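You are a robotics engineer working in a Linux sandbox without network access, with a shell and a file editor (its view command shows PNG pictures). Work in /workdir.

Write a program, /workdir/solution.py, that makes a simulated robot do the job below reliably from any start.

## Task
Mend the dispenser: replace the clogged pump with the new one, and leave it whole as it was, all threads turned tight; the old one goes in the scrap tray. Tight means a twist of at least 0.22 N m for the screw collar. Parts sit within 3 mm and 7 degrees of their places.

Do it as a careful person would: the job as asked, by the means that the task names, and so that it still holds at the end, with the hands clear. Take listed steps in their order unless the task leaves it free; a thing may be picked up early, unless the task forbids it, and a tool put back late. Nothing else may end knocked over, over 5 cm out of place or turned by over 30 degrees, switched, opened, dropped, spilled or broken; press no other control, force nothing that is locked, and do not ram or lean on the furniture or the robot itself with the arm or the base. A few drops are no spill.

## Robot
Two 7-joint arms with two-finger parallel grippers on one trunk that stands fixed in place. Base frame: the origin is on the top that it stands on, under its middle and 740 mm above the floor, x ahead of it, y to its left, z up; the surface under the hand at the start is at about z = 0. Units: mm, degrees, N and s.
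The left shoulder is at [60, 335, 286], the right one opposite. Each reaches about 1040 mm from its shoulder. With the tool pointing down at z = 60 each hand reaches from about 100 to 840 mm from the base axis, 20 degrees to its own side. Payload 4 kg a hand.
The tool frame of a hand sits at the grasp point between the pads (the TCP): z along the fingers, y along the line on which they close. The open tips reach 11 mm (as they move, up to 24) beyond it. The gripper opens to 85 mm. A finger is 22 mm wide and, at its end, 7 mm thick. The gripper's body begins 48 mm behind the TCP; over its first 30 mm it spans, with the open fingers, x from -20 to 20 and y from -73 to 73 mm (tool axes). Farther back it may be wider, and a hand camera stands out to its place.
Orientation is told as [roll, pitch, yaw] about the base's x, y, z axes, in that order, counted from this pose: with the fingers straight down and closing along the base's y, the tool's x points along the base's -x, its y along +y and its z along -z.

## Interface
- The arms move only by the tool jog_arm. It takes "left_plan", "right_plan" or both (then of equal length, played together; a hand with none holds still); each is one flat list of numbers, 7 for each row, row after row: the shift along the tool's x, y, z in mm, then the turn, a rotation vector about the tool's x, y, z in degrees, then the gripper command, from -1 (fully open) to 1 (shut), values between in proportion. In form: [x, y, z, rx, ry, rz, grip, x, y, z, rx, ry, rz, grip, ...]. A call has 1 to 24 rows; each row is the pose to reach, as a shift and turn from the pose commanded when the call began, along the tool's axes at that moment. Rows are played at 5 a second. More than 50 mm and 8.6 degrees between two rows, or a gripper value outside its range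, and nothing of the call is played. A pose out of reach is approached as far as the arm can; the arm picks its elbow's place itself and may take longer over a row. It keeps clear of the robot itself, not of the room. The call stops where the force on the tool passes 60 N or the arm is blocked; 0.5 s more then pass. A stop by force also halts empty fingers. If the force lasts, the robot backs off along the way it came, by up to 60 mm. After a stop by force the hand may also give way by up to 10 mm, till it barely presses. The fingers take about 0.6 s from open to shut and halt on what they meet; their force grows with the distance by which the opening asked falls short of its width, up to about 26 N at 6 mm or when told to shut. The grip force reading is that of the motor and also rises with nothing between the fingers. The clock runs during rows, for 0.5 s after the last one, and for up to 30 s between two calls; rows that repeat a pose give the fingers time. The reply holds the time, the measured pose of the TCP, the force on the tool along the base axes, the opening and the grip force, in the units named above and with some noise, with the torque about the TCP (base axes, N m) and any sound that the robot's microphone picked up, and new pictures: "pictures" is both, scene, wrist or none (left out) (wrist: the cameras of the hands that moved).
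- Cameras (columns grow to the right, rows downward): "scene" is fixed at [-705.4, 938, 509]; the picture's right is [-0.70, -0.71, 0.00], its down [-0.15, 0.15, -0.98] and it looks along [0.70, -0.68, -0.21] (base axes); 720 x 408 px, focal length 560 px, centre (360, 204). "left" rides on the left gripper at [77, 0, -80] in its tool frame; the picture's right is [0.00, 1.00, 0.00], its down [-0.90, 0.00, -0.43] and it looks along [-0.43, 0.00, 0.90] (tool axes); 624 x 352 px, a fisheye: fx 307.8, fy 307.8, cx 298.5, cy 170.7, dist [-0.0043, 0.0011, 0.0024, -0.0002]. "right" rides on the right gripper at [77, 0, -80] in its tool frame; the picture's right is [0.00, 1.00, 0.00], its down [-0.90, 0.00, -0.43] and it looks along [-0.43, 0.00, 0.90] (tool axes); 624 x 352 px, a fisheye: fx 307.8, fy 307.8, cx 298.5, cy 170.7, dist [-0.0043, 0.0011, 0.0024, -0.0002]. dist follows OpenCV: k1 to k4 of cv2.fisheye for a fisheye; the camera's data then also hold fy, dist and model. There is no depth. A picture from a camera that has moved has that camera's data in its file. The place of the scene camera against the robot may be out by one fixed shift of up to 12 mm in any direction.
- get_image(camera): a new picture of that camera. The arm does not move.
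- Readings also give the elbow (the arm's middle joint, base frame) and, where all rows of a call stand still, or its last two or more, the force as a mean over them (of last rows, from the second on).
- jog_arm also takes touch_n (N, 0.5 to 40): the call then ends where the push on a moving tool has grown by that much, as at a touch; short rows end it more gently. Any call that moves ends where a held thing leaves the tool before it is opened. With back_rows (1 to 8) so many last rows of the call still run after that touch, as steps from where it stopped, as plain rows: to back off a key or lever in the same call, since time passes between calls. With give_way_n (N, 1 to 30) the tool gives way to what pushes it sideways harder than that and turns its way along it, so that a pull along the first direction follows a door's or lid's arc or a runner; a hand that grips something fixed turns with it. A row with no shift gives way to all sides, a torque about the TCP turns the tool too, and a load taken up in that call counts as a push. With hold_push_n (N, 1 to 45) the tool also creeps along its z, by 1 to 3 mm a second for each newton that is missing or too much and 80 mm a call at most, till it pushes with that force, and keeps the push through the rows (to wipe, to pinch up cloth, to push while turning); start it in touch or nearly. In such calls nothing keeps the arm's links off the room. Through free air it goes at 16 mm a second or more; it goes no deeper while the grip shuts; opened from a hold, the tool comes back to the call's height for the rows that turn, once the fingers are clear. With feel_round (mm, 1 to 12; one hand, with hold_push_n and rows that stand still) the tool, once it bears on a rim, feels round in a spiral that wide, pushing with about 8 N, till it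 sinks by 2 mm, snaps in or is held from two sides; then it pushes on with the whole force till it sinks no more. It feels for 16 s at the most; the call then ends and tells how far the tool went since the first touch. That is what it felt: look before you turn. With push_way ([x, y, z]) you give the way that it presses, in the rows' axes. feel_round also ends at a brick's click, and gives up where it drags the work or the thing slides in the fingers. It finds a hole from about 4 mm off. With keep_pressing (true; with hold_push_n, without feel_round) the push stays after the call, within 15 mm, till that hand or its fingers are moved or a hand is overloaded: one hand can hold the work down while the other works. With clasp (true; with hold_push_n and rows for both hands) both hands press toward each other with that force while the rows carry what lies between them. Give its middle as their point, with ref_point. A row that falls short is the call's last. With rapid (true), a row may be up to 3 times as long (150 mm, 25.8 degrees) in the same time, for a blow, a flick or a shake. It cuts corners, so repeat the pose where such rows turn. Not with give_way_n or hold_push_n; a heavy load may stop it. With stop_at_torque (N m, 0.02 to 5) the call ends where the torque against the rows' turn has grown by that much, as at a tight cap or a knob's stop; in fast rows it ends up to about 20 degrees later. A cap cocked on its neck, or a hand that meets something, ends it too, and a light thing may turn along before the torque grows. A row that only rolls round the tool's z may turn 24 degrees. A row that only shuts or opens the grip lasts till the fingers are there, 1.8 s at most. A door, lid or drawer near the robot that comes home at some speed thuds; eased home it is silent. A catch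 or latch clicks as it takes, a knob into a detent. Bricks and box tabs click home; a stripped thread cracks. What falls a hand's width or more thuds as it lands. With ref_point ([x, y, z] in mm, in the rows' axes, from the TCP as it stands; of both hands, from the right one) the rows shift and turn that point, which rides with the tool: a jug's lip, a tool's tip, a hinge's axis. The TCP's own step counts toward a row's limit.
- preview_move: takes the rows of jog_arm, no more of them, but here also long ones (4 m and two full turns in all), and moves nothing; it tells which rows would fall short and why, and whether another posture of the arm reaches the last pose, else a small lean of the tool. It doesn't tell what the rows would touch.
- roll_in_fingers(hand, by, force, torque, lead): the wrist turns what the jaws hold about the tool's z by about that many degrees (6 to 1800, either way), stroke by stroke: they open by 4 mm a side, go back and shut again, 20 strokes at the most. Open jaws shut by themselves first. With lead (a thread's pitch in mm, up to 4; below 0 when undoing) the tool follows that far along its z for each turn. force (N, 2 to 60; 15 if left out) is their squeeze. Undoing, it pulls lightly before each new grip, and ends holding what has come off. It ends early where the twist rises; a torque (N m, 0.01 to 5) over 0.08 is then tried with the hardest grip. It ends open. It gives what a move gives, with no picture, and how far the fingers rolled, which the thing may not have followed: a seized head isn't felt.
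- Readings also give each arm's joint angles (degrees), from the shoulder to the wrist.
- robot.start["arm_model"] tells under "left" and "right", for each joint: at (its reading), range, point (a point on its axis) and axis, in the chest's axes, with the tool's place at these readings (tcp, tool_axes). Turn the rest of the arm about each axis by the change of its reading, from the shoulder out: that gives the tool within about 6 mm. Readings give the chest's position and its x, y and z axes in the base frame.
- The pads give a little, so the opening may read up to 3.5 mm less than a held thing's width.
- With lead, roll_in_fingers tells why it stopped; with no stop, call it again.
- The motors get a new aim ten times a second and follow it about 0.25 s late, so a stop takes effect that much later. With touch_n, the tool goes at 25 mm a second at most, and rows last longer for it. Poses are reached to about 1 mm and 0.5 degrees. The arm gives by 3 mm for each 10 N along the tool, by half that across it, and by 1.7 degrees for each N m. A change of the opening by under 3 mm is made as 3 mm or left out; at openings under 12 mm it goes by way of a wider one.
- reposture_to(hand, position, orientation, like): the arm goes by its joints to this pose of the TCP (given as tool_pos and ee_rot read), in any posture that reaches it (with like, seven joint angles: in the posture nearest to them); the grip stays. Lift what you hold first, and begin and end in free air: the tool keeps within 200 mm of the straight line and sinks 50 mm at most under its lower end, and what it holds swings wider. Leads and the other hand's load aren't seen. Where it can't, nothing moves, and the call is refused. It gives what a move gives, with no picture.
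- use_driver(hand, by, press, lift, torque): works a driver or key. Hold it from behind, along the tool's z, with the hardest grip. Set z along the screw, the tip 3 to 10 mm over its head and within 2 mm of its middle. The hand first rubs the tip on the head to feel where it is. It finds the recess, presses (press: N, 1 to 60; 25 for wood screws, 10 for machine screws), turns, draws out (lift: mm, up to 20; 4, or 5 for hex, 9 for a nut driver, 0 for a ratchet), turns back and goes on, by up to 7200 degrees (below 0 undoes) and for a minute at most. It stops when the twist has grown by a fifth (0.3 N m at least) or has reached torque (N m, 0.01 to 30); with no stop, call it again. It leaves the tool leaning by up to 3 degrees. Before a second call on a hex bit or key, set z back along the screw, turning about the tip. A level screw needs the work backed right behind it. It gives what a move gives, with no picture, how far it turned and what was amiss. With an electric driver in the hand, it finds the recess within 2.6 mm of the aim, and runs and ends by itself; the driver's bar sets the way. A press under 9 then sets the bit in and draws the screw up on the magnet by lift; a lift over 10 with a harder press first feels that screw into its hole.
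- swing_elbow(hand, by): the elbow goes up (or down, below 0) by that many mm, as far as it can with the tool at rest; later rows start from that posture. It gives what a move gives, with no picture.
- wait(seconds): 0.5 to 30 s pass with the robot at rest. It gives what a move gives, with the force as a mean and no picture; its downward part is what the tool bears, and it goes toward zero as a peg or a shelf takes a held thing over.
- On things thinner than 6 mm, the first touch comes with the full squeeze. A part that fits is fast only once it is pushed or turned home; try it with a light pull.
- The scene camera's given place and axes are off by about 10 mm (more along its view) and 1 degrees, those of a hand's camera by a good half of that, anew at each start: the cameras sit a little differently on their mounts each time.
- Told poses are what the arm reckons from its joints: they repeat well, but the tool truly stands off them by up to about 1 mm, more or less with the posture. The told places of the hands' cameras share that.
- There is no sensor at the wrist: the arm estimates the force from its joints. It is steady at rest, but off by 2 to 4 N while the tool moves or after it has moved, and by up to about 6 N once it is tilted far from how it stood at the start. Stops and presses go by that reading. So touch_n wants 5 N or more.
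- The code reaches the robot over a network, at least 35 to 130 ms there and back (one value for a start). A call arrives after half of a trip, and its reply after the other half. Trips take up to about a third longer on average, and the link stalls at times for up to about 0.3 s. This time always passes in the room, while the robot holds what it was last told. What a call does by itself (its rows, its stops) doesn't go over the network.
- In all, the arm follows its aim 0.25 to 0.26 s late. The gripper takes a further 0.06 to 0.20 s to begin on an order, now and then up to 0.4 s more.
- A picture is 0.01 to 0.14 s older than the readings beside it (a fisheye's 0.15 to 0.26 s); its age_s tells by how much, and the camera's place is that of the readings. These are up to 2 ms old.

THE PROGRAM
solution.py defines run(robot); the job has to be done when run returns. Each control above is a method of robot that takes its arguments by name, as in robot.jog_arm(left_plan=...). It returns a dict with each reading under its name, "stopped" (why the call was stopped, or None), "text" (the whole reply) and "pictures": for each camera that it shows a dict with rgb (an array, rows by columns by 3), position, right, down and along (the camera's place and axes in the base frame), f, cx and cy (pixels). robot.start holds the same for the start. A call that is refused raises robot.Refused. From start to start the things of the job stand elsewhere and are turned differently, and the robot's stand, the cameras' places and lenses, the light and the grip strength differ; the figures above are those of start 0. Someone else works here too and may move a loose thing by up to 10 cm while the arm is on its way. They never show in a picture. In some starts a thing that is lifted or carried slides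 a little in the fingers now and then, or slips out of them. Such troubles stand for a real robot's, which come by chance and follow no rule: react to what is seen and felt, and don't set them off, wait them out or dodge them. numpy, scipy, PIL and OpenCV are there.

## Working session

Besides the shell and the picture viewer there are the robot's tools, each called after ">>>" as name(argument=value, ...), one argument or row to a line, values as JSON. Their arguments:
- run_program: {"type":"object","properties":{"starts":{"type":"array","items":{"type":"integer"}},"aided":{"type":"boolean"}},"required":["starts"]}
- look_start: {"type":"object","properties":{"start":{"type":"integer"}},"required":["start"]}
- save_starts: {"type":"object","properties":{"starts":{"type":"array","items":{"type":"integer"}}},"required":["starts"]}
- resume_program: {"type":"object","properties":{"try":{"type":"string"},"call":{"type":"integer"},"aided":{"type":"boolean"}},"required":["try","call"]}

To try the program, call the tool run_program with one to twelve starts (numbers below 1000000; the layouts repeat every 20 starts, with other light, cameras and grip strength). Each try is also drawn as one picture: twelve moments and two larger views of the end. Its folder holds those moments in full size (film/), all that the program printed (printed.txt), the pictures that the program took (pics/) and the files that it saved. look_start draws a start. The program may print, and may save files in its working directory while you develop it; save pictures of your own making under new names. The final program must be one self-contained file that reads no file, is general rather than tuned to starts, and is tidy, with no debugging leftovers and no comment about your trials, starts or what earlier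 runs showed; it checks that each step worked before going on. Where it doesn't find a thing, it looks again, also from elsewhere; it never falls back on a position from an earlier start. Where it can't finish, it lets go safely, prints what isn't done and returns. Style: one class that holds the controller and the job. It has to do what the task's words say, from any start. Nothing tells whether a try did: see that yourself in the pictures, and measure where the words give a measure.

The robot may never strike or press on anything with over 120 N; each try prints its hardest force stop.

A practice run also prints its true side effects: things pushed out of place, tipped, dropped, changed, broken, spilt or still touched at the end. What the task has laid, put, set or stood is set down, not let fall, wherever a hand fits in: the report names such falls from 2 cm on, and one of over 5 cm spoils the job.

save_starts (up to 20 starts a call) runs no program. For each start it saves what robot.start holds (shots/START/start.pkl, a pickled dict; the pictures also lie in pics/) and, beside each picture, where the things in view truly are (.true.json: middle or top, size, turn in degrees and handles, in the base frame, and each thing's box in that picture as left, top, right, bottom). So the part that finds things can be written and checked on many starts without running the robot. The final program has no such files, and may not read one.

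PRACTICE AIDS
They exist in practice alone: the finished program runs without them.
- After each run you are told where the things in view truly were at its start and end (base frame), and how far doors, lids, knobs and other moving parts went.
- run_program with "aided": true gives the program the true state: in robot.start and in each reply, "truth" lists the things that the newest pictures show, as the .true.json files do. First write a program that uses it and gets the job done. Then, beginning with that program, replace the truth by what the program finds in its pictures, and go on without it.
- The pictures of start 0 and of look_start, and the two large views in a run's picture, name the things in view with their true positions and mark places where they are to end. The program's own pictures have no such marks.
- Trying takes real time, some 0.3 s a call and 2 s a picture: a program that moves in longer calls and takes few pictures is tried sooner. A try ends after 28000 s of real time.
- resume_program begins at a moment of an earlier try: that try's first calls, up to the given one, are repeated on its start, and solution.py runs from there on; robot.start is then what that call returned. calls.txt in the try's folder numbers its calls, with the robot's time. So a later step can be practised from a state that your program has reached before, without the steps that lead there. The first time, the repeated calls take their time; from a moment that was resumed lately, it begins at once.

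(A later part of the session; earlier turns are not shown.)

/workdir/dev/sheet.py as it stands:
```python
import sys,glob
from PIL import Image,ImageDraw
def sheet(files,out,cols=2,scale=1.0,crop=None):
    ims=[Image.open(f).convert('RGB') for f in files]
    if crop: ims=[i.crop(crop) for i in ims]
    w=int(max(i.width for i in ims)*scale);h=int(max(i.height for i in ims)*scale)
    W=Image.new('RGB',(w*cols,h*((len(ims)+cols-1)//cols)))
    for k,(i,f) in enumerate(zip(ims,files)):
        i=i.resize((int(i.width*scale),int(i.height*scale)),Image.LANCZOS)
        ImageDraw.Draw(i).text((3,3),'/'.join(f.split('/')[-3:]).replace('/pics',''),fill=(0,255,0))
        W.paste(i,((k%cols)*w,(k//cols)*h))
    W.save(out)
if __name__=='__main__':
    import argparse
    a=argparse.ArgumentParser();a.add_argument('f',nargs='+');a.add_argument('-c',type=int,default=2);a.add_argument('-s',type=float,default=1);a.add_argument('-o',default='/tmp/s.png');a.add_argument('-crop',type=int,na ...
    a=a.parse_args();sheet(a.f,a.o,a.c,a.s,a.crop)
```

>>> run_program(
  starts=[10],
  aided=true,
)

```text
start 10: the program ran to its end; ended at 22 s after 25 calls; force stops 0; side effects: pump head is still touched; picture: runs/004_start10/film.png
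truly, at the start (base frame, mm): new pump middle [194.0, 305.0, 116.0], turned -90.0 degrees; stroke sleeve middle [154.0, 105.0, 173.0], turned -90.0 degrees; pump head middle [127.0, 105.0, 218.0], turned -90.0 degrees; screw collar middle [154.0, 105.0, 146.0], turned -90.0 degrees; clogged pump middle [154.0, 105.0, 123.0], turned -90.0 degrees; scrap tray top [134.0, -195.0, 4.0], turned -90.0 degrees; leaflet middle [393.0, -165.0, 133.0], turned -90.0 degrees
truly, at the end (base frame, mm): new pump middle [194.0, 305.0, 116.0], turned -90.0 degrees; stroke sleeve middle [154.0, 105.0, 173.0], turned -90.0 degrees; pump head middle [128.0, 106.0, 258.0], turned -91.0 degrees; screw collar middle [154.0, 105.0, 146.0], turned -90.0 degrees; clogged pump middle [154.0, 105.0, 123.0], turned -90.0 degrees; scrap tray top [134.0, -195.0, 4.0], turned -90.0 degrees; slow hardener can middle [154.0, 105.0, 79.0], turned -90.0 degrees; leaflet middle [393.0, -165.0, 133.0], turned -90.0 degrees; scrap tray middle [134.0, -195.0, 16.0], turned -90.0 degrees
 305.0, 116.0] yaw -90.0 tilt 0 [17.0, 214.0] 
     stroke sleeve [154.0, 105.0, 173.0] yaw -90.0 tilt 0 [163.0, 183.0] 
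     pump head [127.0, 106.0, 218.0] yaw -91.0 tilt 2 [201.0, 235.0] 
     screw collar [154.0, 105.0, 146.0] yaw -90.0 tilt 0 [137.0, 156.0] 
     clogged pump [154.0, 105.0, 123.0] yaw -90.0 tilt 0 [24.0, 221.0] 
     slow hardener can [154.0, 105.0, 79.0] yaw -90.0 tilt 0 [9.0, 149.0] [90.0, 90.0, 140.0]
pull t 15.3 left [153.6, 104.9, 237.5] [-0.4, -0.2, -179.9] F [-1.9, 0.7, -1.6] T [-0.33, -0.14, 0.1] gap 31.6 41.0 q7 -63.3 None
pull t 16.0 left [153.7, 104.8, 239.4] [-0.4, -0.2, -179.9] F [-0.7, 0.6, -1.6] T [-0.22, -0.06, 0.05] gap 31.6 40.9 q7 -63.1 None
pull t 16.8 left [153.6, 104.8, 241.4] [-0.4, -0.2, -179.9] F [-0.3, 0.2, -2.1] T [-0.12, -0.08, 0.03] gap 31.6 40.6 q7 -63.0 None
pull t 17.5 left [153.4, 105.1, 243.8] [-0.4, -0.1, -179.9] F [0.4, 0.7, -1.6] T [-0.18, 0.0, 0.05] gap 31.6 40.6 q7 -62.7 None
pull t 18.3 left [153.7, 104.8, 245.1] [-0.3, -0.3, -179.9] F [-2.1, 0.4, -2.0] T [-0.28, 0.02, 0.11] gap 31.6 40.8 q7 -62.3 None
pull t 19.0 left [153.6, 105.0, 247.2] [-0.4, -0.2, -179.9] F [-2.0, 1.6, -2.3] T [-0.39, -0.05, 0.09] gap 31.6 41.2 q7 -62.3 None
pull t 19.8 left [153.6, 104.9, 249.4] [-0.4, -0.2, -179.9] F [-0.9, 1.4, -1.7] T [-0.27, 0.04, 0.06] gap 31.6 40.4 q7 -62.2 None
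pull t 20.5 left [153.6, 104.9, 251.4] [-0.4, -0.2, -179.9] F [-0.1, 1.6, -1.5] T [-0.31, 0.05, 0.1] gap 31.6 40.8 q7 -62.0 None
     new pump [194.0, 305.0, 116.0] yaw -90.0 tilt 0 [17.0, 214.0] 
     stroke sleeve [154.0, 105.0, 173.0] yaw -90.0 tilt 0 [163.0, 183.0] 
     pump head [127.0, 106.0, 234.0] yaw -91.0 tilt 1 [217.0, 250.0] 
     screw collar [154.0, 105.0, 146.0] yaw -90.0 tilt 0 [137.0, 156.0] 
     clogged pump [154.0, 105.0, 123.0] yaw -90.0 tilt 0 [24.0, 221.0] 
     slow hardener can [154.0, 105.0, 79.0] yaw -90.0 tilt 0 [9.0, 149.0] [90.0, 90.0, 140.0]
go t 22.1 left [154.2, 105.4, 275.1] [0.1, -0.1, -179.9] F [-1.7, 0.1, -1.1] T [-0.17, -0.12, 0.23] gap 31.6 41.1 q7 -59.3 None
     new pump [194.0, 305.0, 116.0] yaw -90.0 tilt 0 [17.0, 214.0] 
     stroke sleeve [154.0, 105.0, 173.0] yaw -90.0 tilt 0 [163.0, 183.0] 
     pump head [128.0, 106.0, 258.0] yaw -91.0 tilt 1 [241.0, 274.0] 
     screw collar [154.0, 105.0, 146.0] yaw -90.0 tilt 0 [137.0, 156.0] 
     clogged pump [154.0, 105.0, 123.0] yaw -90.0 tilt 0 [24.0, 221.0] 
     slow hardener can [154.0, 105.0, 79.0] yaw -90.0 tilt 0 [9.0, 149.0] [90.0, 90.0, 140.0]
```

```bash
cd /workdir; d=$(ls -d runs/* | tail -1); head -22 $d/printed.txt; python3 dev/sheet.py $(ls $d/pics/*.png | tail -n +4) -c 3 -s 0.85
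```

```text
go t 3.0 left [259.6, 249.5, 419.6] [-0.2, 0.3, -90.3] F [-0.5, 1.0, 0.2] T [-0.21, 0.16, 0.1] gap 85.2 0.1 q7 -104.3 None
go t 6.0 left [154.9, 103.6, 301.1] [0.2, 0.3, -179.8] F [0.2, 1.2, -1.0] T [-0.18, 0.25, 0.23] gap 85.2 0.0 q7 -58.7 None
go t 7.3 left [155.3, 105.6, 269.5] [0.3, -0.2, -179.7] F [-1.2, -0.3, 1.1] T [-0.09, 0.03, 0.26] gap 55.2 0.0 q7 -59.3 None
go t 8.1 left [153.3, 104.6, 270.2] [-0.3, 0.2, 179.7] F [-0.3, -0.3, 0.3] T [-0.05, 0.11, 0.27] gap 55.2 0.1 q7 -60.5 None
go t 8.8 left [154.7, 105.8, 270.3] [0.1, -0.1, -179.8] F [0.1, -0.5, 0.4] T [-0.04, 0.06, 0.24] gap 55.2 0.1 q7 -59.6 None
go t 9.5 left [153.5, 104.1, 270.0] [0.1, -0.1, -179.9] F [0.0, 0.3, 0.4] T [-0.1, 0.06, 0.26] gap 55.2 0.1 q7 -60.1 None
go t 11.5 left [153.5, 105.7, 234.5] [0.1, -0.1, -179.9] F [0.7, 1.8, 1.5] T [-0.33, 0.1, 0.23] gap 55.2 0.2 q7 -62.8 None
go t 12.2 left [154.5, 104.6, 234.8] [0.0, 0.4, 179.6] F [-1.0, 1.1, 0.6] T [-0.3, -0.11, 0.22] gap 55.2 0.1 q7 -63.1 None
go t 13.0 left [153.7, 104.3, 235.9] [-0.4, -0.1, -179.9] F [-1.1, 0.9, 0.2] T [-0.21, -0.13, 0.14] gap 55.2 0.0 q7 -63.7 None
fingers t 14.4 left [153.5, 105.1, 235.8] [-0.4, -0.2, -179.9] F [-1.4, 0.7, 0.7] T [-0.32, -0.15, 0.15] gap 31.6 40.8 q7 -63.4 None
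     new pump [194.0, 305.0, 116.0] yaw -90.0 tilt 0 [17.0, 214.0] 
     stroke sleeve [154.0, 105.0, 173.0] yaw -90.0 tilt 0 [163.0, 183.0] 
     pump head [127.0, 106.0, 218.0] yaw -91.0 tilt 2 [201.0, 235.0] 
     screw collar [154.0, 105.0, 146.0] yaw -90.0 tilt 0 [137.0, 156.0] 
     clogged pump [154.0, 105.0, 123.0] yaw -90.0 tilt 0 [24.0, 221.0] 
     slow hardener can [154.0, 105.0, 79.0] yaw -90.0 tilt 0 [9.0, 149.0] [90.0, 90.0, 140.0]
pull t 15.3 left [153.6, 104.9, 237.5] [-0.4, -0.2, -179.9] F [-1.9, 0.7, -1.6] T [-0.33, -0.14, 0.1] gap 31.6 41.0 q7 -63.3 None
pull t 16.0 left [153.7, 104.8, 239.4] [-0.4, -0.2, -179.9] F [-0.7, 0.6, -1.6] T [-0.22, -0.06, 0.05] gap 31.6 40.9 q7 -63.1 None
pull t 16.8 left [153.6, 104.8, 241.4] [-0.4, -0.2, -179.9] F [-0.3, 0.2, -2.1] T [-0.12, -0.08, 0.03] gap 31.6 40.6 q7 -63.0 None
pull t 17.5 left [153.4, 105.1, 243.8] [-0.4, -0.1, -179.9] F [0.4, 0.7, -1.6] T [-0.18, 0.0, 0.05] gap 31.6 40.6 q7 -62.7 None
pull t 18.3 left [153.7, 104.8, 245.1] [-0.3, -0.3, -179.9] F [-2.1, 0.4, -2.0] T [-0.28, 0.02, 0.11] gap 31.6 40.8 q7 -62.3 None
pull t 19.0 left [153.6, 105.0, 247.2] [-0.4, -0.2, -179.9] F [-2.0, 1.6, -2.3] T [-0.39, -0.05, 0.09] gap 31.6 41.2 q7 -62.3 None
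```

View /tmp/s.png

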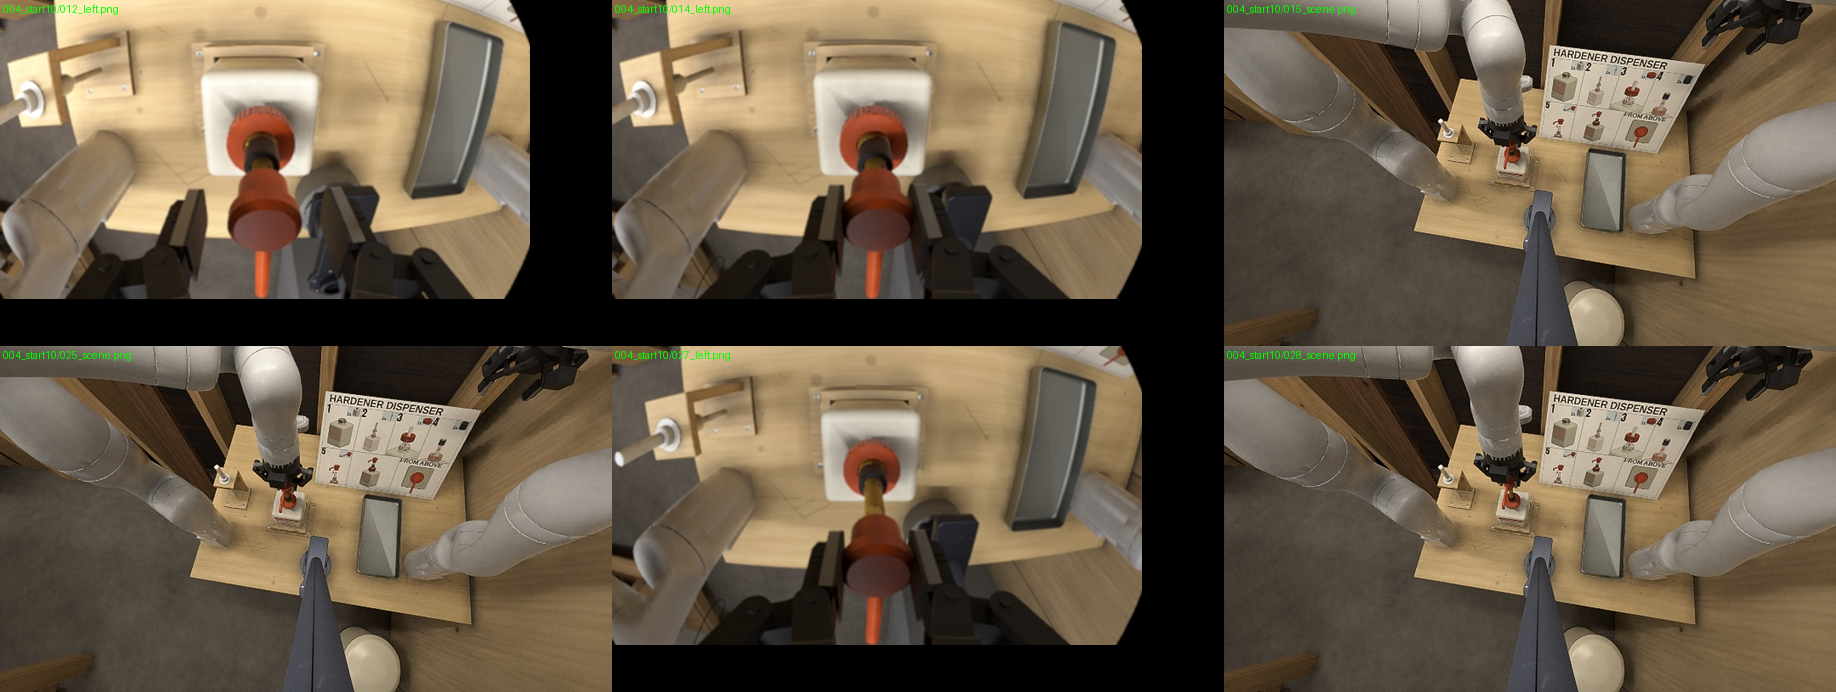

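```bash
cd /workdir; cat > dev/base.py <<'EOF'
import numpy as np, cv2, pickle
from scipy.spatial.transform import Rotation as Rot
R0=np.diag([-1.,1.,-1.])
def ori(r=0,p=0,y=0): return Rot.from_euler('xyz',[r,p,y],degrees=True).as_matrix()@R0
def rpy(R): return Rot.from_matrix(R@R0).as_euler('xyz',degrees=True)
def rv(w): return Rot.from_rotvec(w,degrees=True).as_matrix()
def G(mm): return float(np.clip(1-2*mm/85,-1,1))
class B:
    def __init__(s,robot):
        s.r=robot; s.last=dict(robot.start); s.n=0
        s.grip={h:(G(s.last[h+'_finger_gap']) if s.last[h+'_grip_force']<3 else 1) for h in('left','right')}
        s.cmd={h:s.pose(h) for h in s.grip}
    def upd(s,r,h=None,tag=''):
        s.last.update(r)
        if h and tag:
            print(tag,r['time_s'],h[0],r[h+'_tool_pos'],r[h+'_ee_rot'],'F',r[h+'_wrist_force'],'Tz',r[h+'_ft_torque'][2],'gap',r[h+'_finger_gap'],r[h+'_grip_force'],'q7',r[h+'_joint angles'][6],r['stopped'] or '')
        ex=[l for l in r['text'].split('\n') if not l.startswith(('time_s','left_','right_','chest','head pan','left joints allow','right joints allow','pictures'))]
        if ex: print('   >>',ex)
        return r
    def pose(s,h): return np.array(s.last[h+'_tool_pos'],float),ori(*s.last[h+'_ee_rot'])
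    def sync(s,h,k=1.):
        p,R=s.cmd[h]; pm,Rm=s.pose(h)
        s.cmd[h]=(p+k*(pm-p),R@rv(k*Rot.from_matrix(R.T@Rm).as_rotvec(degrees=True)))
    def go(s,h,p=None,R=None,g=None,step=40,ang=8,hold=0,tag='go',free=True,**kw):
        if g is not None:s.grip[h]=g
        if p is None:p=s.cmd[h][0]
        if R is None:R=s.cmd[h][1]
        while True:
            p0,Ra=s.cmd[h]
            d=Ra.T@(np.array(p)-p0); w=Rot.from_matrix(Ra.T@R).as_rotvec(degrees=True)
            n=int(max(1,np.ceil(np.linalg.norm(d)/step),np.ceil(np.linalg.norm(w)/ang)))
            rows=[[*(d*k/n),*(w*k/n),s.grip[h]] for k in range(1,n+1)]
            rows+= [rows[-1]]*hold
            e=np.array(rows[:24][-1])
            r=s.upd(s.r.jog_arm(**{h+'_plan':[float(v) for row in rows[:24] for v in row]},**kw),h,tag)
            s.cmd[h]=(p0+Ra@e[:3],Ra@rv(e[3:6]))
            if r['stopped'] or (free and np.linalg.norm(s.pose(h)[0]-s.cmd[h][0])>4): s.sync(h)
            elif free: s.sync(h,.4)
            if len(rows)<=24 or r['stopped']:return r
    def fine(s,h,p,R,n=3,**kw):
        for i in range(n):
            r=s.go(h,p,R,**kw)
            if np.linalg.norm((s.pose(h)[0]-p)[:2])<.35:break
        return r
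    def fingers(s,h,g):
        s.grip[h]=g
        return s.upd(s.r.jog_arm(**{h+'_plan':[0,0,0,0,0,0,g]*2}),h,'fingers')
    def pic(s,h,show=()):
        r=s.r.get_image(camera=h); p=r['pictures'][h]
        s.n+=1
        pickle.dump((p,{k:v for k,v in s.last.items() if k!='pictures'},r.get('truth')),open(f'v{s.n:02d}.pkl','wb'))
        for t in r.get('truth',[]):
            if any(k in t['name'] for k in show): print('    ',t['name'],t.get('centre'),'yaw',t.get('yaw'),'tilt',t.get('tilt'),t.get('foot_top_z'))
        return p
EOF
cat dev/base.py > solution.py; cat >> solution.py <<'EOF'
def run(robot):
    b=B(robot); h='left'
    b.go(h,[260,250,420],ori(0,0,-90),tag='')
    R=ori(0,0,180)
    b.go(h,[154,105,300],R,tag='')
    b.fine(h,[154,105,265],R,g=G(55))
    b.go(h,[154,105,237],R,step=10,touch_n=8)
    b.fingers(h,1)
    b.go(h,[154,105,280],R,step=10,tag='')
    b.go(h,[340,150,280],R,tag='')
    b.go(h,[340,150,50],R,tag='')
    b.go(h,[340,150,25],R,step=1.5,touch_n=5); b.pic(h,['head'])
    b.fingers(h,G(50)); b.pic(h,['head'])
    b.go(h,[340,150,90],R,step=15,tag=''); b.pic(h,['head'])
    b.go(h,[340,150,280],R,tag='')
    b.go(h,[154,105,280],R,tag='')
    b.fine(h,[154,105,250],R,g=G(45)); b.pic(h)
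    b.go(h,[154,105,190],R,step=10,touch_n=8)
    b.fingers(h,1);b.pic(h,['sleeve'])
    b.go(h,[154,105,250],R,step=10);b.pic(h,['sleeve'])
    b.go(h,[340,220,250],R,tag='')
    b.go(h,[340,220,40],R,tag='')
    b.go(h,[340,220,15],R,step=1.5,touch_n=5); b.pic(h,['sleeve'])
    b.fingers(h,G(45))
    b.go(h,[340,220,80],R,step=15,tag=''); b.pic(h,['sleeve'])
    b.go(h,[340,220,280],R,tag='')
    b.go(h,[154,105,280],R,tag='')
    b.fine(h,[154,105,245],R,g=G(60))
    b.go(h,[154,105,182],R,step=10,touch_n=8)
    b.go(h,[154,105,152],R,step=1.3,touch_n=5);b.pic(h);b.pic('scene')
EOF
```

```text
(no output)
```

>>> run_program(
  starts=[16],
  aided=true,
)

```text
start 16: the program ran to its end; ended at 56 s after 37 calls; force stops 0; side effects: pump old is still touched; picture: runs/005_start16/film.png
truly, at the start (base frame, mm): new pump middle [194.0, 305.0, 116.0], turned -90.0 degrees; stroke sleeve middle [154.0, 105.0, 173.0], turned -90.0 degrees; pump head middle [127.0, 105.0, 218.0], turned -90.0 degrees; screw collar middle [154.0, 105.0, 146.0], turned -90.0 degrees; clogged pump middle [154.0, 105.0, 123.0], turned -90.0 degrees; scrap tray top [134.0, -195.0, 4.0], turned -90.0 degrees; leaflet middle [393.0, -165.0, 133.0], turned -90.0 degrees
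truly, at the end (base frame, mm): new pump middle [194.0, 305.0, 116.0], turned -90.0 degrees; stroke sleeve middle [340.0, 219.0, 10.0], turned -90.0 degrees; pump head middle [314.0, 151.0, 16.0], turned -90.0 degrees; screw collar middle [154.0, 105.0, 146.0], turned -90.0 degrees; clogged pump middle [154.0, 105.0, 123.0], turned -90.0 degrees; scrap tray top [134.0, -195.0, 4.0], turned -90.0 degrees; slow hardener can middle [154.0, 105.0, 79.0], turned -90.0 degrees; scrap tray middle [134.0, -195.0, 16.0], turned -90.0 degrees; leaflet middle [393.0, -165.0, 133.0], turned -90.0 degrees
eft hand): the force on the tool changed by as much as was asked; the commanded pose now lies on the row's line, as far along as the tool got
   >> ["stopped in row 12 (left hand): the force on the tool changed by as much as was asked; the commanded pose now lies on the row's line, as far along as the tool got"]
     pump head [313.0, 150.0, 15.0] yaw -90.0 tilt 2 [-2.0, 32.0]
fingers 21.5 l [340.7, 149.9, 34.7] [-0.2, -0.1, 180.0] F [0.7, -1.0, -0.4] Tz -0.1 gap 50.4 0.0 q7 -51.8 
     pump head [314.0, 151.0, 16.0] yaw -90.0 tilt 0 [0.0, 31.0]
     pump head [314.0, 151.0, 16.0] yaw -90.0 tilt 0 [0.0, 31.0]
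go 27.4 l [154.2, 105.1, 250.4] [0.2, 0.1, -179.9] F [-0.8, 0.1, 0.3] Tz -0.11 gap 45.2 0.0 q7 -61.2 
go 30.4 l [153.4, 105.0, 190.1] [-0.2, -0.2, -180.0] F [-0.4, 0.1, 1.7] Tz 0.08 gap 45.2 0.1 q7 -69.5 
fingers 31.8 l [153.6, 104.7, 190.3] [-0.2, -0.3, -180.0] F [-0.4, -1.0, -0.8] Tz -0.03 gap 20.9 22.6 q7 -69.5 
     stroke sleeve [154.0, 105.0, 173.0] yaw -90.0 tilt 0 [163.0, 183.0]
go 33.9 l [154.0, 104.8, 249.9] [0.1, -0.2, -180.0] F [1.8, 0.4, -1.3] Tz -0.01 gap 20.9 22.8 q7 -61.1 
     stroke sleeve [154.0, 105.0, 233.0] yaw -90.0 tilt 0 [223.0, 243.0]
go 41.2 l [339.6, 219.3, 27.2] [0.0, -0.2, 180.0] F [0.7, -0.2, -0.8] Tz 0.05 gap 20.9 22.8 q7 -36.5 stopped in row 12 (left hand): the force on the tool changed by as much as was asked; the commanded pose now lies on the row's line, as far along as the tool got
   >> ["stopped in row 12 (left hand): the force on the tool changed by as much as was asked; the commanded pose now lies on the row's line, as far along as the tool got"]
     stroke sleeve [340.0, 219.0, 10.0] yaw -90.0 tilt 0 [0.0, 20.0]
fingers 43.4 l [340.2, 220.7, 26.9] [0.0, -0.2, 180.0] F [-0.4, -1.0, -1.2] Tz 0.13 gap 45.2 0.0 q7 -36.3 
     stroke sleeve [340.0, 219.0, 10.0] yaw -90.0 tilt 0 [0.0, 20.0]
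go 50.4 l [154.1, 105.2, 245.1] [0.0, 0.2, -180.0] F [0.7, -1.5, 1.1] Tz 0.08 gap 60.1 0.0 q7 -61.2 
go 53.5 l [153.6, 105.1, 182.0] [0.3, -0.2, 180.0] F [0.6, -1.1, -0.2] Tz -0.02 gap 60.1 0.1 q7 -70.7 
go 55.9 l [154.2, 105.3, 172.7] [0.3, -0.2, 180.0] F [0.1, -0.1, 1.7] Tz 0.06 gap 60.1 0.0 q7 -72.7 stopped in row 9 (left hand): the force on the tool changed by as much as was asked; the commanded pose now lies on the row's line, as far along as the tool got
   >> ["stopped in row 9 (left hand): the force on the tool changed by as much as was asked; the commanded pose now lies on the row's line, as far along as the tool got"]
```

```bash
cd /workdir; d=$(ls -d runs/* | tail -1); head -8 $d/printed.txt; tail -3 $d/calls.txt|cut -c1-200; python3 dev/sheet.py $(ls $d/pics/*.png | tail -n +4) -c 3 -s 0.85
```

```text
go 7.2 l [154.1, 105.0, 264.7] [0.0, 0.2, 180.0] F [-1.1, 0.0, -0.2] Tz 0.0 gap 55.2 0.0 q7 -59.6 
go 8.9 l [154.2, 104.9, 237.4] [0.0, 0.1, 179.9] F [0.4, 0.8, 0.9] Tz 0.01 gap 55.2 0.2 q7 -62.3 
fingers 10.8 l [154.0, 104.6, 237.6] [0.4, -0.1, -180.0] F [0.5, -1.3, 3.0] Tz -0.01 gap 31.6 22.7 q7 -61.6 
go 20.2 l [340.7, 150.0, 34.8] [-0.2, -0.1, 180.0] F [0.7, -1.0, -0.1] Tz -0.1 gap 31.6 23.2 q7 -51.8 stopped in row 12 (left hand): the force on the tool changed by as much as was asked; the commanded pose now lies on the row's line, as far along as the tool got
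   >> ["stopped in row 12 (left hand): the force on the tool changed by as much as was asked; the commanded pose now lies on the row's line, as far along as the tool got"]
     pump head [313.0, 150.0, 15.0] yaw -90.0 tilt 2 [-2.0, 32.0]
fingers 21.5 l [340.7, 149.9, 34.7] [-0.2, -0.1, 180.0] F [0.7, -1.0, -0.4] Tz -0.1 gap 50.4 0.0 q7 -51.8 
     pump head [314.0, 151.0, 16.0] yaw -90.0 tilt 0 [0.0, 31.0]
35 55.9 s jog_arm
36 56.0 s get_image
37 56.1 s get_image
```

View /tmp/s.png

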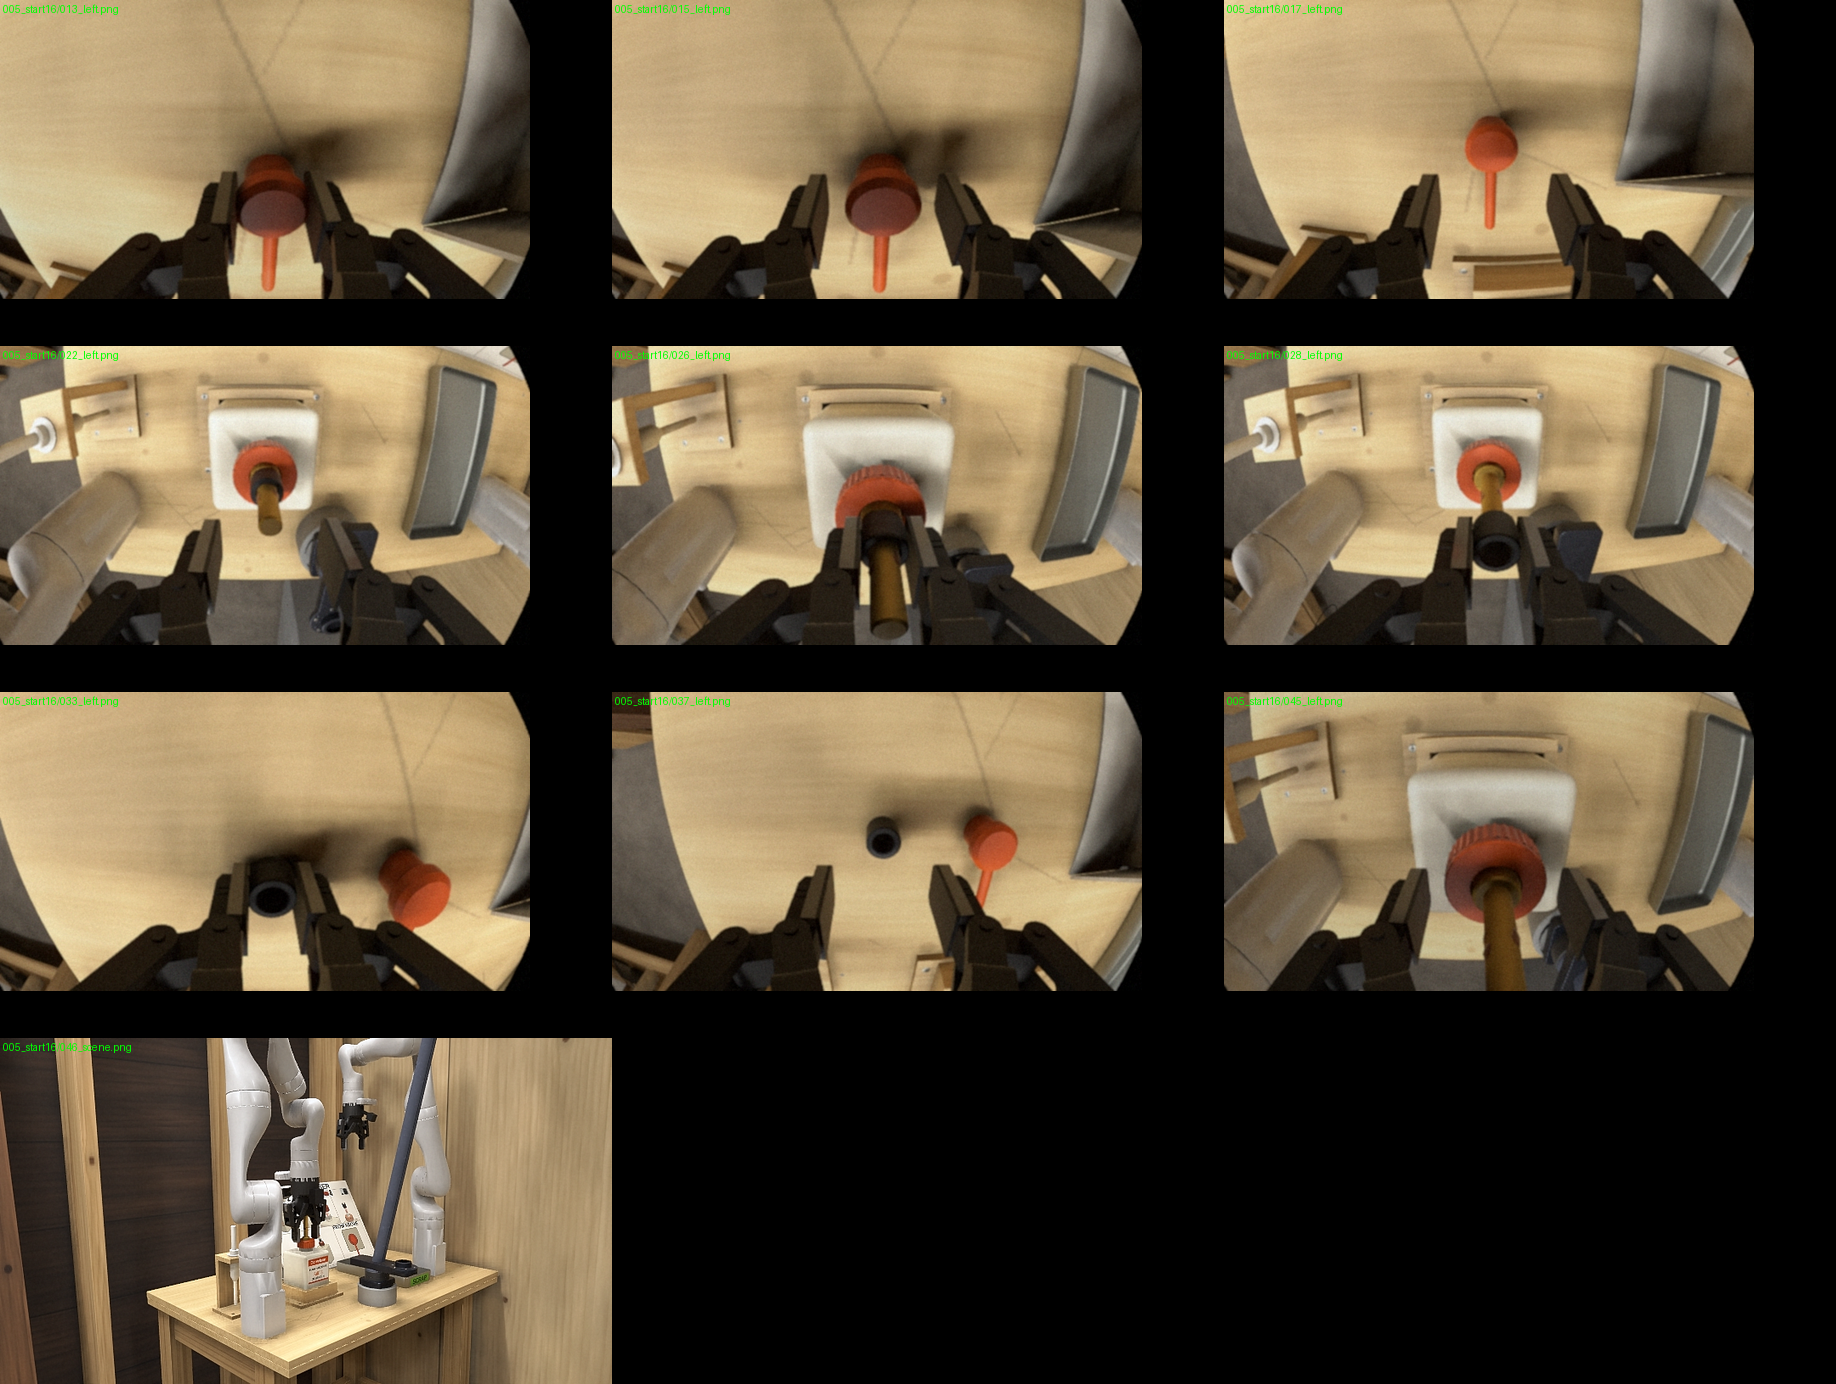

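```bash
cd /workdir; sed -i "s/r\['stopped'\] or '')/(r['stopped'] or '')[11:90])/; s/'pictures'))\]/'pictures','stopped in'))]/" dev/base.py; cat dev/base.py > solution.py; cat >> solution.py <<'EOF'
def run(robot):
    b=B(robot); h='left'
    R=ori(0,0,180)
    b.go(h,[154,105,280],R,tag='')
    b.go(h,[400,300,280],R,tag='')
    for g in (85,60,47,32,21,12,0):
        b.go(h,[400,300,35],R,g=G(g),tag='')
        b.go(h,[400,300,5],R,step=1.3,touch_n=5)
    b.go(h,[400,300,280],R,g=G(58),tag='')
    R=ori(0,0,90)
    b.go(h,[154,105,280],R,tag='')
    b.fine(h,[154,105,245],R,tag='')
    b.go(h,[154,105,182],R,step=10,touch_n=8,tag='')
    b.go(h,[154,105,165],R,step=1.,touch_n=5)
    b.fingers(h,1); b.pic(h,['collar'])
    for k in range(1,5):
        b.go(h,None,ori(0,0,90+5*k),ang=2.5,free=False)
    b.pic(h,['collar','can'])
    z=b.cmd[h][0][2]
    for k in range(1,5):
        b.go(h,[154,105,z+k*45/360*3],ori(0,0,110+45*k),free=False)
    b.pic(h,['collar','can'])
EOF
```

```text
(no output)
```

>>> resume_program(
  try="005_start16",
  call=35,
  aided=true,
)

```text
start 16: the program ran to its end; ended at 124 s after 35 calls; force stops 0; side effects: pump collar is still touched; picture: runs/006_start16/film.png
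truly, at the start (base frame, mm): new pump middle [194.0, 305.0, 116.0], turned -90.0 degrees; stroke sleeve middle [154.0, 105.0, 173.0], turned -90.0 degrees; pump head middle [127.0, 105.0, 218.0], turned -90.0 degrees; screw collar middle [154.0, 105.0, 146.0], turned -90.0 degrees; clogged pump middle [154.0, 105.0, 123.0], turned -90.0 degrees; scrap tray top [134.0, -195.0, 4.0], turned -90.0 degrees; leaflet middle [393.0, -165.0, 133.0], turned -90.0 degrees
truly, at the end (base frame, mm): new pump middle [194.0, 305.0, 116.0], turned -90.0 degrees; stroke sleeve middle [340.0, 219.0, 10.0], turned -90.0 degrees; pump head middle [314.0, 151.0, 16.0], turned -90.0 degrees; screw collar middle [154.0, 105.0, 149.0], turned 110.0 degrees; clogged pump middle [154.0, 105.0, 123.0], turned -90.0 degrees; scrap tray top [134.0, -195.0, 4.0], turned -90.0 degrees; slow hardener can middle [154.0, 105.0, 79.0], turned -90.0 degrees; scrap tray middle [134.0, -195.0, 16.0], turned -90.0 degrees; leaflet middle [393.0, -165.0, 133.0], turned -90.0 degrees
.5, -0.1] Tz -0.04 gap 60.1 0.1 q7 -11.4 row 15 (left hand): the force on the tool changed by as much as was asked; the 
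go 76.6 l [399.9, 300.3, 21.4] [0.0, -0.1, 180.0] F [0.0, 0.6, 1.2] Tz 0.05 gap 47.2 0.1 q7 -11.2 row 12 (left hand): the force on the tool changed by as much as was asked; the 
go 80.8 l [400.0, 300.4, 23.4] [0.0, -0.1, 180.0] F [-2.3, 0.5, 1.1] Tz 0.0 gap 32.1 0.1 q7 -11.1 row 11 (left hand): the force on the tool changed by as much as was asked; the 
go 84.7 l [399.8, 299.8, 24.3] [-0.2, 0.2, -180.0] F [-1.0, 0.3, 0.3] Tz -0.09 gap 21.1 0.0 q7 -11.5 row 10 (left hand): the force on the tool changed by as much as was asked; the 
go 88.6 l [400.2, 299.9, 24.3] [0.1, -0.2, 180.0] F [-0.3, -1.1, -0.6] Tz -0.05 gap 12.0 0.1 q7 -10.9 row 10 (left hand): the force on the tool changed by as much as was asked; the 
go 92.8 l [400.2, 299.9, 24.1] [-0.2, 0.2, -180.0] F [-0.5, 0.4, -0.2] Tz -0.1 gap 0.0 17.0 q7 -11.4 row 12 (left hand): the force on the tool changed by as much as was asked; the 
go 106.4 l [153.8, 104.4, 172.6] [0.1, 0.4, 90.2] F [-0.7, -1.4, 0.8] Tz -0.05 gap 57.5 0.1 q7 17.9 row 13 (left hand): the force on the tool changed by as much as was asked; the 
fingers 108.3 l [154.1, 104.3, 172.8] [-0.2, -0.1, 90.2] F [-0.8, -2.4, 0.5] Tz -0.13 gap 46.3 22.9 q7 16.7 
     screw collar [154.0, 105.0, 146.0] yaw -90.0 tilt 0 [137.0, 156.0]
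go 109.4 l [154.1, 104.3, 172.9] [-0.2, 0.0, 94.7] F [-0.5, -0.4, -0.2] Tz -0.04 gap 46.3 23.0 q7 12.3 
go 110.4 l [154.1, 104.4, 172.9] [-0.2, 0.0, 99.6] F [-0.6, 0.4, 0.5] Tz -0.01 gap 46.3 22.6 q7 7.6 
go 111.5 l [154.2, 104.4, 173.0] [-0.2, 0.0, 104.8] F [-0.1, -1.7, 0.8] Tz 0.03 gap 46.3 22.0 q7 2.5 
go 112.5 l [154.2, 104.4, 173.0] [-0.2, 0.0, 109.6] F [-0.8, 0.3, 1.1] Tz 0.08 gap 46.3 22.7 q7 -2.2 
     screw collar [154.0, 105.0, 147.0] yaw -71.0 tilt 0 [137.0, 156.0]
     slow hardener can [154.0, 105.0, 79.0] yaw -90.0 tilt 0 [9.0, 149.0]
go 114.4 l [154.5, 104.7, 173.7] [-0.2, 0.0, 154.8] F [0.8, 0.4, 3.0] Tz -0.04 gap 46.3 22.4 q7 -46.3 
go 116.1 l [154.6, 105.0, 174.2] [-0.2, 0.1, -160.1] F [-0.4, 0.6, 3.6] Tz -0.11 gap 46.3 23.0 q7 -90.4 
go 117.9 l [154.3, 105.0, 174.6] [-0.1, 0.6, -115.1] F [1.9, 0.3, 2.3] Tz -0.01 gap 46.3 22.2 q7 -135.6 
go 123.5 l [153.9, 105.0, 175.3] [0.0, 0.3, -70.1] F [-0.4, 1.2, 3.5] Tz -0.09 gap 46.3 22.6 q7 -140.3 
     screw collar [154.0, 105.0, 149.0] yaw 110.0 tilt 0 [139.0, 158.0]
     slow hardener can [154.0, 105.0, 79.0] yaw -90.0 tilt 0 [9.0, 149.0]
```

```bash
cd /workdir; cat runs/006_start16/printed.txt | head -2; cat dev/base.py > solution.py; cat >> solution.py <<'EOF'
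def run(robot):
    b=B(robot); h='left'
    R=ori(0,0,180)
    b.go(h,[154,105,173.2],R,g=G(56))
    for i in range(8):
        r=b.upd(robot.roll_in_fingers(hand=h,by=-180,force=25,lead=-4),h,'roll')
        b.pic(h,['collar'])
        if r['left_finger_gap']<49:break
    print({k:v for k,v in r.items() if not k.startswith(('left','right','chest','text','truth'))})
    b.sync(h); b.grip[h]=1
    b.go(h,b.cmd[h][0]+[0,0,12],None,step=1,touch_n=5)
    b.pic(h,['collar','can','clogged'])
EOF
```

```text
go 67.9 l [400.4, 300.6, 11.0] [0.0, 0.0, 180.0] F [-0.7, 0.0, 1.1] Tz -0.03 gap 85.3 0.3 q7 -11.5 row 23 (left hand): the force on the tool changed by as much as was asked; the 
go 72.4 l [400.2, 299.6, 19.1] [0.0, 0.0, 180.0] F [-1.9, -0.5, -0.1] Tz -0.04 gap 60.1 0.1 q7 -11.4 row 15 (left hand): the force on the tool changed by as much as was asked; the 
```

>>> resume_program(
  try="005_start16",
  call=35,
  aided=true,
)

```text
start 16: the program ran to its end; ended at 190 s after 13 calls; force stops 0; side effects: pump collar is still touched; picture: runs/007_start16/film.png
truly, at the start (base frame, mm): new pump middle [194.0, 305.0, 116.0], turned -90.0 degrees; stroke sleeve middle [154.0, 105.0, 173.0], turned -90.0 degrees; pump head middle [127.0, 105.0, 218.0], turned -90.0 degrees; screw collar middle [154.0, 105.0, 146.0], turned -90.0 degrees; clogged pump middle [154.0, 105.0, 123.0], turned -90.0 degrees; scrap tray top [134.0, -195.0, 4.0], turned -90.0 degrees; leaflet middle [393.0, -165.0, 133.0], turned -90.0 degrees
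truly, at the end (base frame, mm): new pump middle [194.0, 305.0, 116.0], turned -90.0 degrees; stroke sleeve middle [340.0, 219.0, 10.0], turned -90.0 degrees; pump head middle [314.0, 151.0, 16.0], turned -90.0 degrees; screw collar middle [154.0, 105.0, 173.0], turned 50.0 degrees; clogged pump middle [154.0, 106.0, 123.0], turned -89.0 degrees; scrap tray top [134.0, -195.0, 4.0], turned -90.0 degrees; slow hardener can middle [154.0, 105.0, 79.0], turned -90.0 degrees; leaflet middle [393.0, -165.0, 133.0], turned -90.0 degrees; scrap tray middle [134.0, -195.0, 16.0], turned -90.0 degrees
go 57.4 l [152.6, 105.0, 172.8] [0.0, 0.1, 180.0] F [-1.1, -1.6, 0.5] Tz 0.0 gap 56.0 0.1 q7 -74.2 
roll 77.8 l [153.9, 104.8, 175.2] [-0.4, 0.3, -119.6] F [-0.7, 0.9, -0.5] Tz 0.02 gap 68.5 0.0 q7 -131.9 
   >> ['fingers rolled: -180.0', 'strokes: 2']
     screw collar [154.0, 105.0, 148.0] yaw 90.0 tilt 0 [139.0, 158.0]
roll 108.3 l [154.1, 105.5, 177.2] [-0.5, 0.3, -119.7] F [0.7, -0.1, -0.3] Tz -0.12 gap 68.5 0.0 q7 -130.8 
   >> ['fingers rolled: -180.0', 'strokes: 3']
     screw collar [154.0, 105.0, 150.0] yaw -90.0 tilt 0 [141.0, 160.0]
roll 138.9 l [154.6, 105.5, 179.2] [-0.4, 0.0, -119.8] F [1.0, -1.6, -1.9] Tz -0.11 gap 68.5 0.1 q7 -129.7 
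   >> ['fingers rolled: -180.0', 'strokes: 3']
     screw collar [154.0, 106.0, 152.0] yaw 90.0 tilt 0 [143.0, 162.0]
roll 169.4 l [154.2, 105.1, 180.9] [-0.2, 0.2, -119.7] F [-1.7, -0.6, -1.6] Tz -0.06 gap 68.5 0.1 q7 -130.1 
   >> ['fingers rolled: -180.0', 'strokes: 3']
     screw collar [154.0, 105.0, 154.0] yaw -90.0 tilt 0 [145.0, 164.0]
roll 186.8 l [153.6, 105.4, 187.1] [0.0, 0.3, -99.8] F [-0.3, 0.2, -1.9] Tz -0.14 gap 46.3 23.1 q7 -149.3  off its thread and is still held
   >> ['fingers rolled: -140.0', 'strokes: 2', 'stopped: it has come off its thread and is still held']
     screw collar [154.0, 105.0, 161.0] yaw 50.0 tilt 1 [151.0, 171.0]
{'stopped': 'it has come off its thread and is still held', 'time_s': 186.8, 'fingers rolled': -140.0, 'strokes': 2, 'pictures': {}}
go 189.8 l [154.3, 105.1, 199.0] [0.0, 0.3, -99.8] F [1.3, -1.3, -1.0] Tz -0.1 gap 46.3 22.4 q7 -148.0 
     screw collar [154.0, 105.0, 173.0] yaw 50.0 tilt 1 [163.0, 183.0]
     clogged pump [154.0, 106.0, 123.0] yaw -89.0 tilt 0 [24.0, 221.0]
     slow hardener can [154.0, 105.0, 79.0] yaw -90.0 tilt 0 [9.0, 149.0]
```

```bash
cd /workdir; tail -2 runs/007_start16/calls.txt; cat dev/base.py > solution.py; cat >> solution.py <<'EOF'
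def run(robot):
    b=B(robot); h='left'
    R=ori(0,0,-100)
    b.go(h,[154,105,173],R,step=1,touch_n=5)
    b.pic(h,['collar'])
    for i in range(4):
        r=b.upd(robot.roll_in_fingers(hand=h,by=360,force=25,lead=4,torque=0.3),h,'roll')
        b.pic(h,['collar','can'])
        if r['stopped']:print(r['stopped']);break
    b.sync(h); b.grip[h]=G(58)
    b.go(h,[154,105,180],ori(0,0,180))
    b.go(h,[154,105,165],ori(0,0,180),step=1.,touch_n=5)
    b.fingers(h,1)
    for k in range(1,9):
        b.go(h,None,ori(0,0,180+2*k),ang=1,free=False)
    b.pic(h,['collar','can'])
    for k in range(1,16):
        b.go(h,None,ori(0,0,196-2*k),ang=1,free=False)
        if k%3==0:b.pic(h,['collar','can'])
EOF
```

```text
47 189.8 s jog_arm
48 189.9 s get_image
```

>>> resume_program(
  try="007_start16",
  call=48,
  aided=true,
)

```text
start 16: the program ran to its end; ended at 319 s after 40 calls; force stops 0; side effects: pump collar is still touched; picture: runs/008_start16/film.png
truly, at the start (base frame, mm): new pump middle [194.0, 305.0, 116.0], turned -90.0 degrees; stroke sleeve middle [154.0, 105.0, 173.0], turned -90.0 degrees; pump head middle [127.0, 105.0, 218.0], turned -90.0 degrees; screw collar middle [154.0, 105.0, 146.0], turned -90.0 degrees; clogged pump middle [154.0, 105.0, 123.0], turned -90.0 degrees; scrap tray top [134.0, -195.0, 4.0], turned -90.0 degrees; leaflet middle [393.0, -165.0, 133.0], turned -90.0 degrees
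truly, at the end (base frame, mm): new pump middle [194.0, 305.0, 116.0], turned -90.0 degrees; stroke sleeve middle [340.0, 219.0, 10.0], turned -90.0 degrees; pump head middle [314.0, 151.0, 16.0], turned -90.0 degrees; screw collar middle [154.0, 105.0, 146.0], turned 109.0 degrees; clogged pump middle [154.0, 105.0, 122.0], turned -92.0 degrees; scrap tray top [134.0, -195.0, 4.0], turned -90.0 degrees; slow hardener can middle [154.0, 105.0, 79.0], turned -91.0 degrees; scrap tray middle [134.0, -195.0, 16.0], turned -90.0 degrees; leaflet middle [393.0, -165.0, 133.0], turned -90.0 degrees
1.1, -0.7] Tz -0.03 gap 46.1 23.0 q7 -88.9 
     screw collar [154.0, 105.0, 147.0] yaw 127.0 tilt 0 [137.0, 156.0]
     slow hardener can [154.0, 105.0, 79.0] yaw -89.0 tilt 0 [9.0, 149.0]
go 302.5 l [153.9, 104.9, 173.1] [-0.1, -0.2, -166.2] F [-0.1, 1.0, 0.4] Tz -0.03 gap 46.1 23.0 q7 -87.1 
go 303.5 l [153.9, 104.9, 173.1] [-0.1, -0.1, -168.0] F [-0.2, -0.4, 0.1] Tz -0.02 gap 46.1 22.7 q7 -85.4 
go 304.7 l [153.9, 104.9, 173.1] [-0.1, -0.1, -169.9] F [-2.4, -0.5, -0.7] Tz 0.04 gap 46.1 22.7 q7 -83.5 
     screw collar [154.0, 105.0, 147.0] yaw 122.0 tilt 0 [137.0, 156.0]
     slow hardener can [154.0, 105.0, 79.0] yaw -89.0 tilt 0 [9.0, 149.0]
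go 306.0 l [153.9, 104.9, 173.1] [-0.1, -0.1, -171.8] F [-0.9, 1.1, 0.0] Tz 0.05 gap 46.1 22.7 q7 -81.7 
go 307.2 l [153.8, 105.0, 173.0] [-0.1, -0.1, -173.7] F [-1.0, 1.4, -1.1] Tz 0.15 gap 46.1 23.1 q7 -79.9 
go 308.4 l [153.8, 105.1, 173.0] [0.0, -0.1, -175.8] F [-1.0, 0.5, -0.6] Tz 0.07 gap 46.1 22.7 q7 -77.8 
     screw collar [154.0, 105.0, 146.0] yaw 116.0 tilt 0 [137.0, 156.0]
     slow hardener can [154.0, 105.0, 79.0] yaw -90.0 tilt 0 [9.0, 149.0]
go 309.7 l [153.9, 105.0, 173.0] [-0.1, -0.2, -177.5] F [-1.0, -0.6, -0.4] Tz 0.17 gap 46.1 22.1 q7 -76.2 
go 310.9 l [153.8, 105.0, 173.0] [-0.1, -0.2, -179.3] F [-0.3, -0.7, -0.6] Tz 0.26 gap 46.1 22.0 q7 -74.5 
go 312.0 l [153.9, 105.0, 173.0] [-0.1, -0.2, 178.9] F [0.1, -0.2, 0.3] Tz 0.46 gap 46.1 22.1 q7 -72.7 
     screw collar [154.0, 105.0, 146.0] yaw 111.0 tilt 0 [137.0, 156.0]
     slow hardener can [154.0, 105.0, 79.0] yaw -91.0 tilt 0 [9.0, 149.0]
go 313.3 l [154.2, 105.0, 173.1] [0.0, 0.0, 176.9] F [0.2, -1.8, 0.0] Tz 0.41 gap 46.1 22.2 q7 -70.9 
go 314.4 l [154.2, 105.0, 173.1] [0.0, -0.3, 174.9] F [-1.4, -0.2, -0.5] Tz 0.49 gap 46.1 22.6 q7 -68.5 
go 315.4 l [154.0, 105.0, 173.1] [0.1, -0.2, 173.0] F [-1.8, -1.1, -0.5] Tz 0.38 gap 46.3 23.0 q7 -66.7 
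     screw collar [154.0, 105.0, 146.0] yaw 110.0 tilt 0 [137.0, 156.0]
     slow hardener can [154.0, 105.0, 79.0] yaw -91.0 tilt 0 [9.0, 149.0]
go 316.6 l [154.0, 105.0, 173.1] [0.0, 0.1, 170.8] F [-0.2, -1.7, -1.0] Tz 0.39 gap 46.3 23.1 q7 -65.2 
go 317.8 l [154.2, 104.9, 173.1] [-0.1, -0.2, 168.7] F [-0.7, -2.1, -0.3] Tz 0.25 gap 46.3 22.9 q7 -63.0 
go 319.0 l [154.0, 105.0, 173.2] [0.0, -0.1, 166.7] F [-1.8, -2.8, 0.8] Tz 0.21 gap 46.3 22.7 q7 -61.0 
     screw collar [154.0, 105.0, 146.0] yaw 109.0 tilt 0 [137.0, 156.0]
     slow hardener can [154.0, 105.0, 79.0] yaw -91.0 tilt 0 [9.0, 149.0]
```

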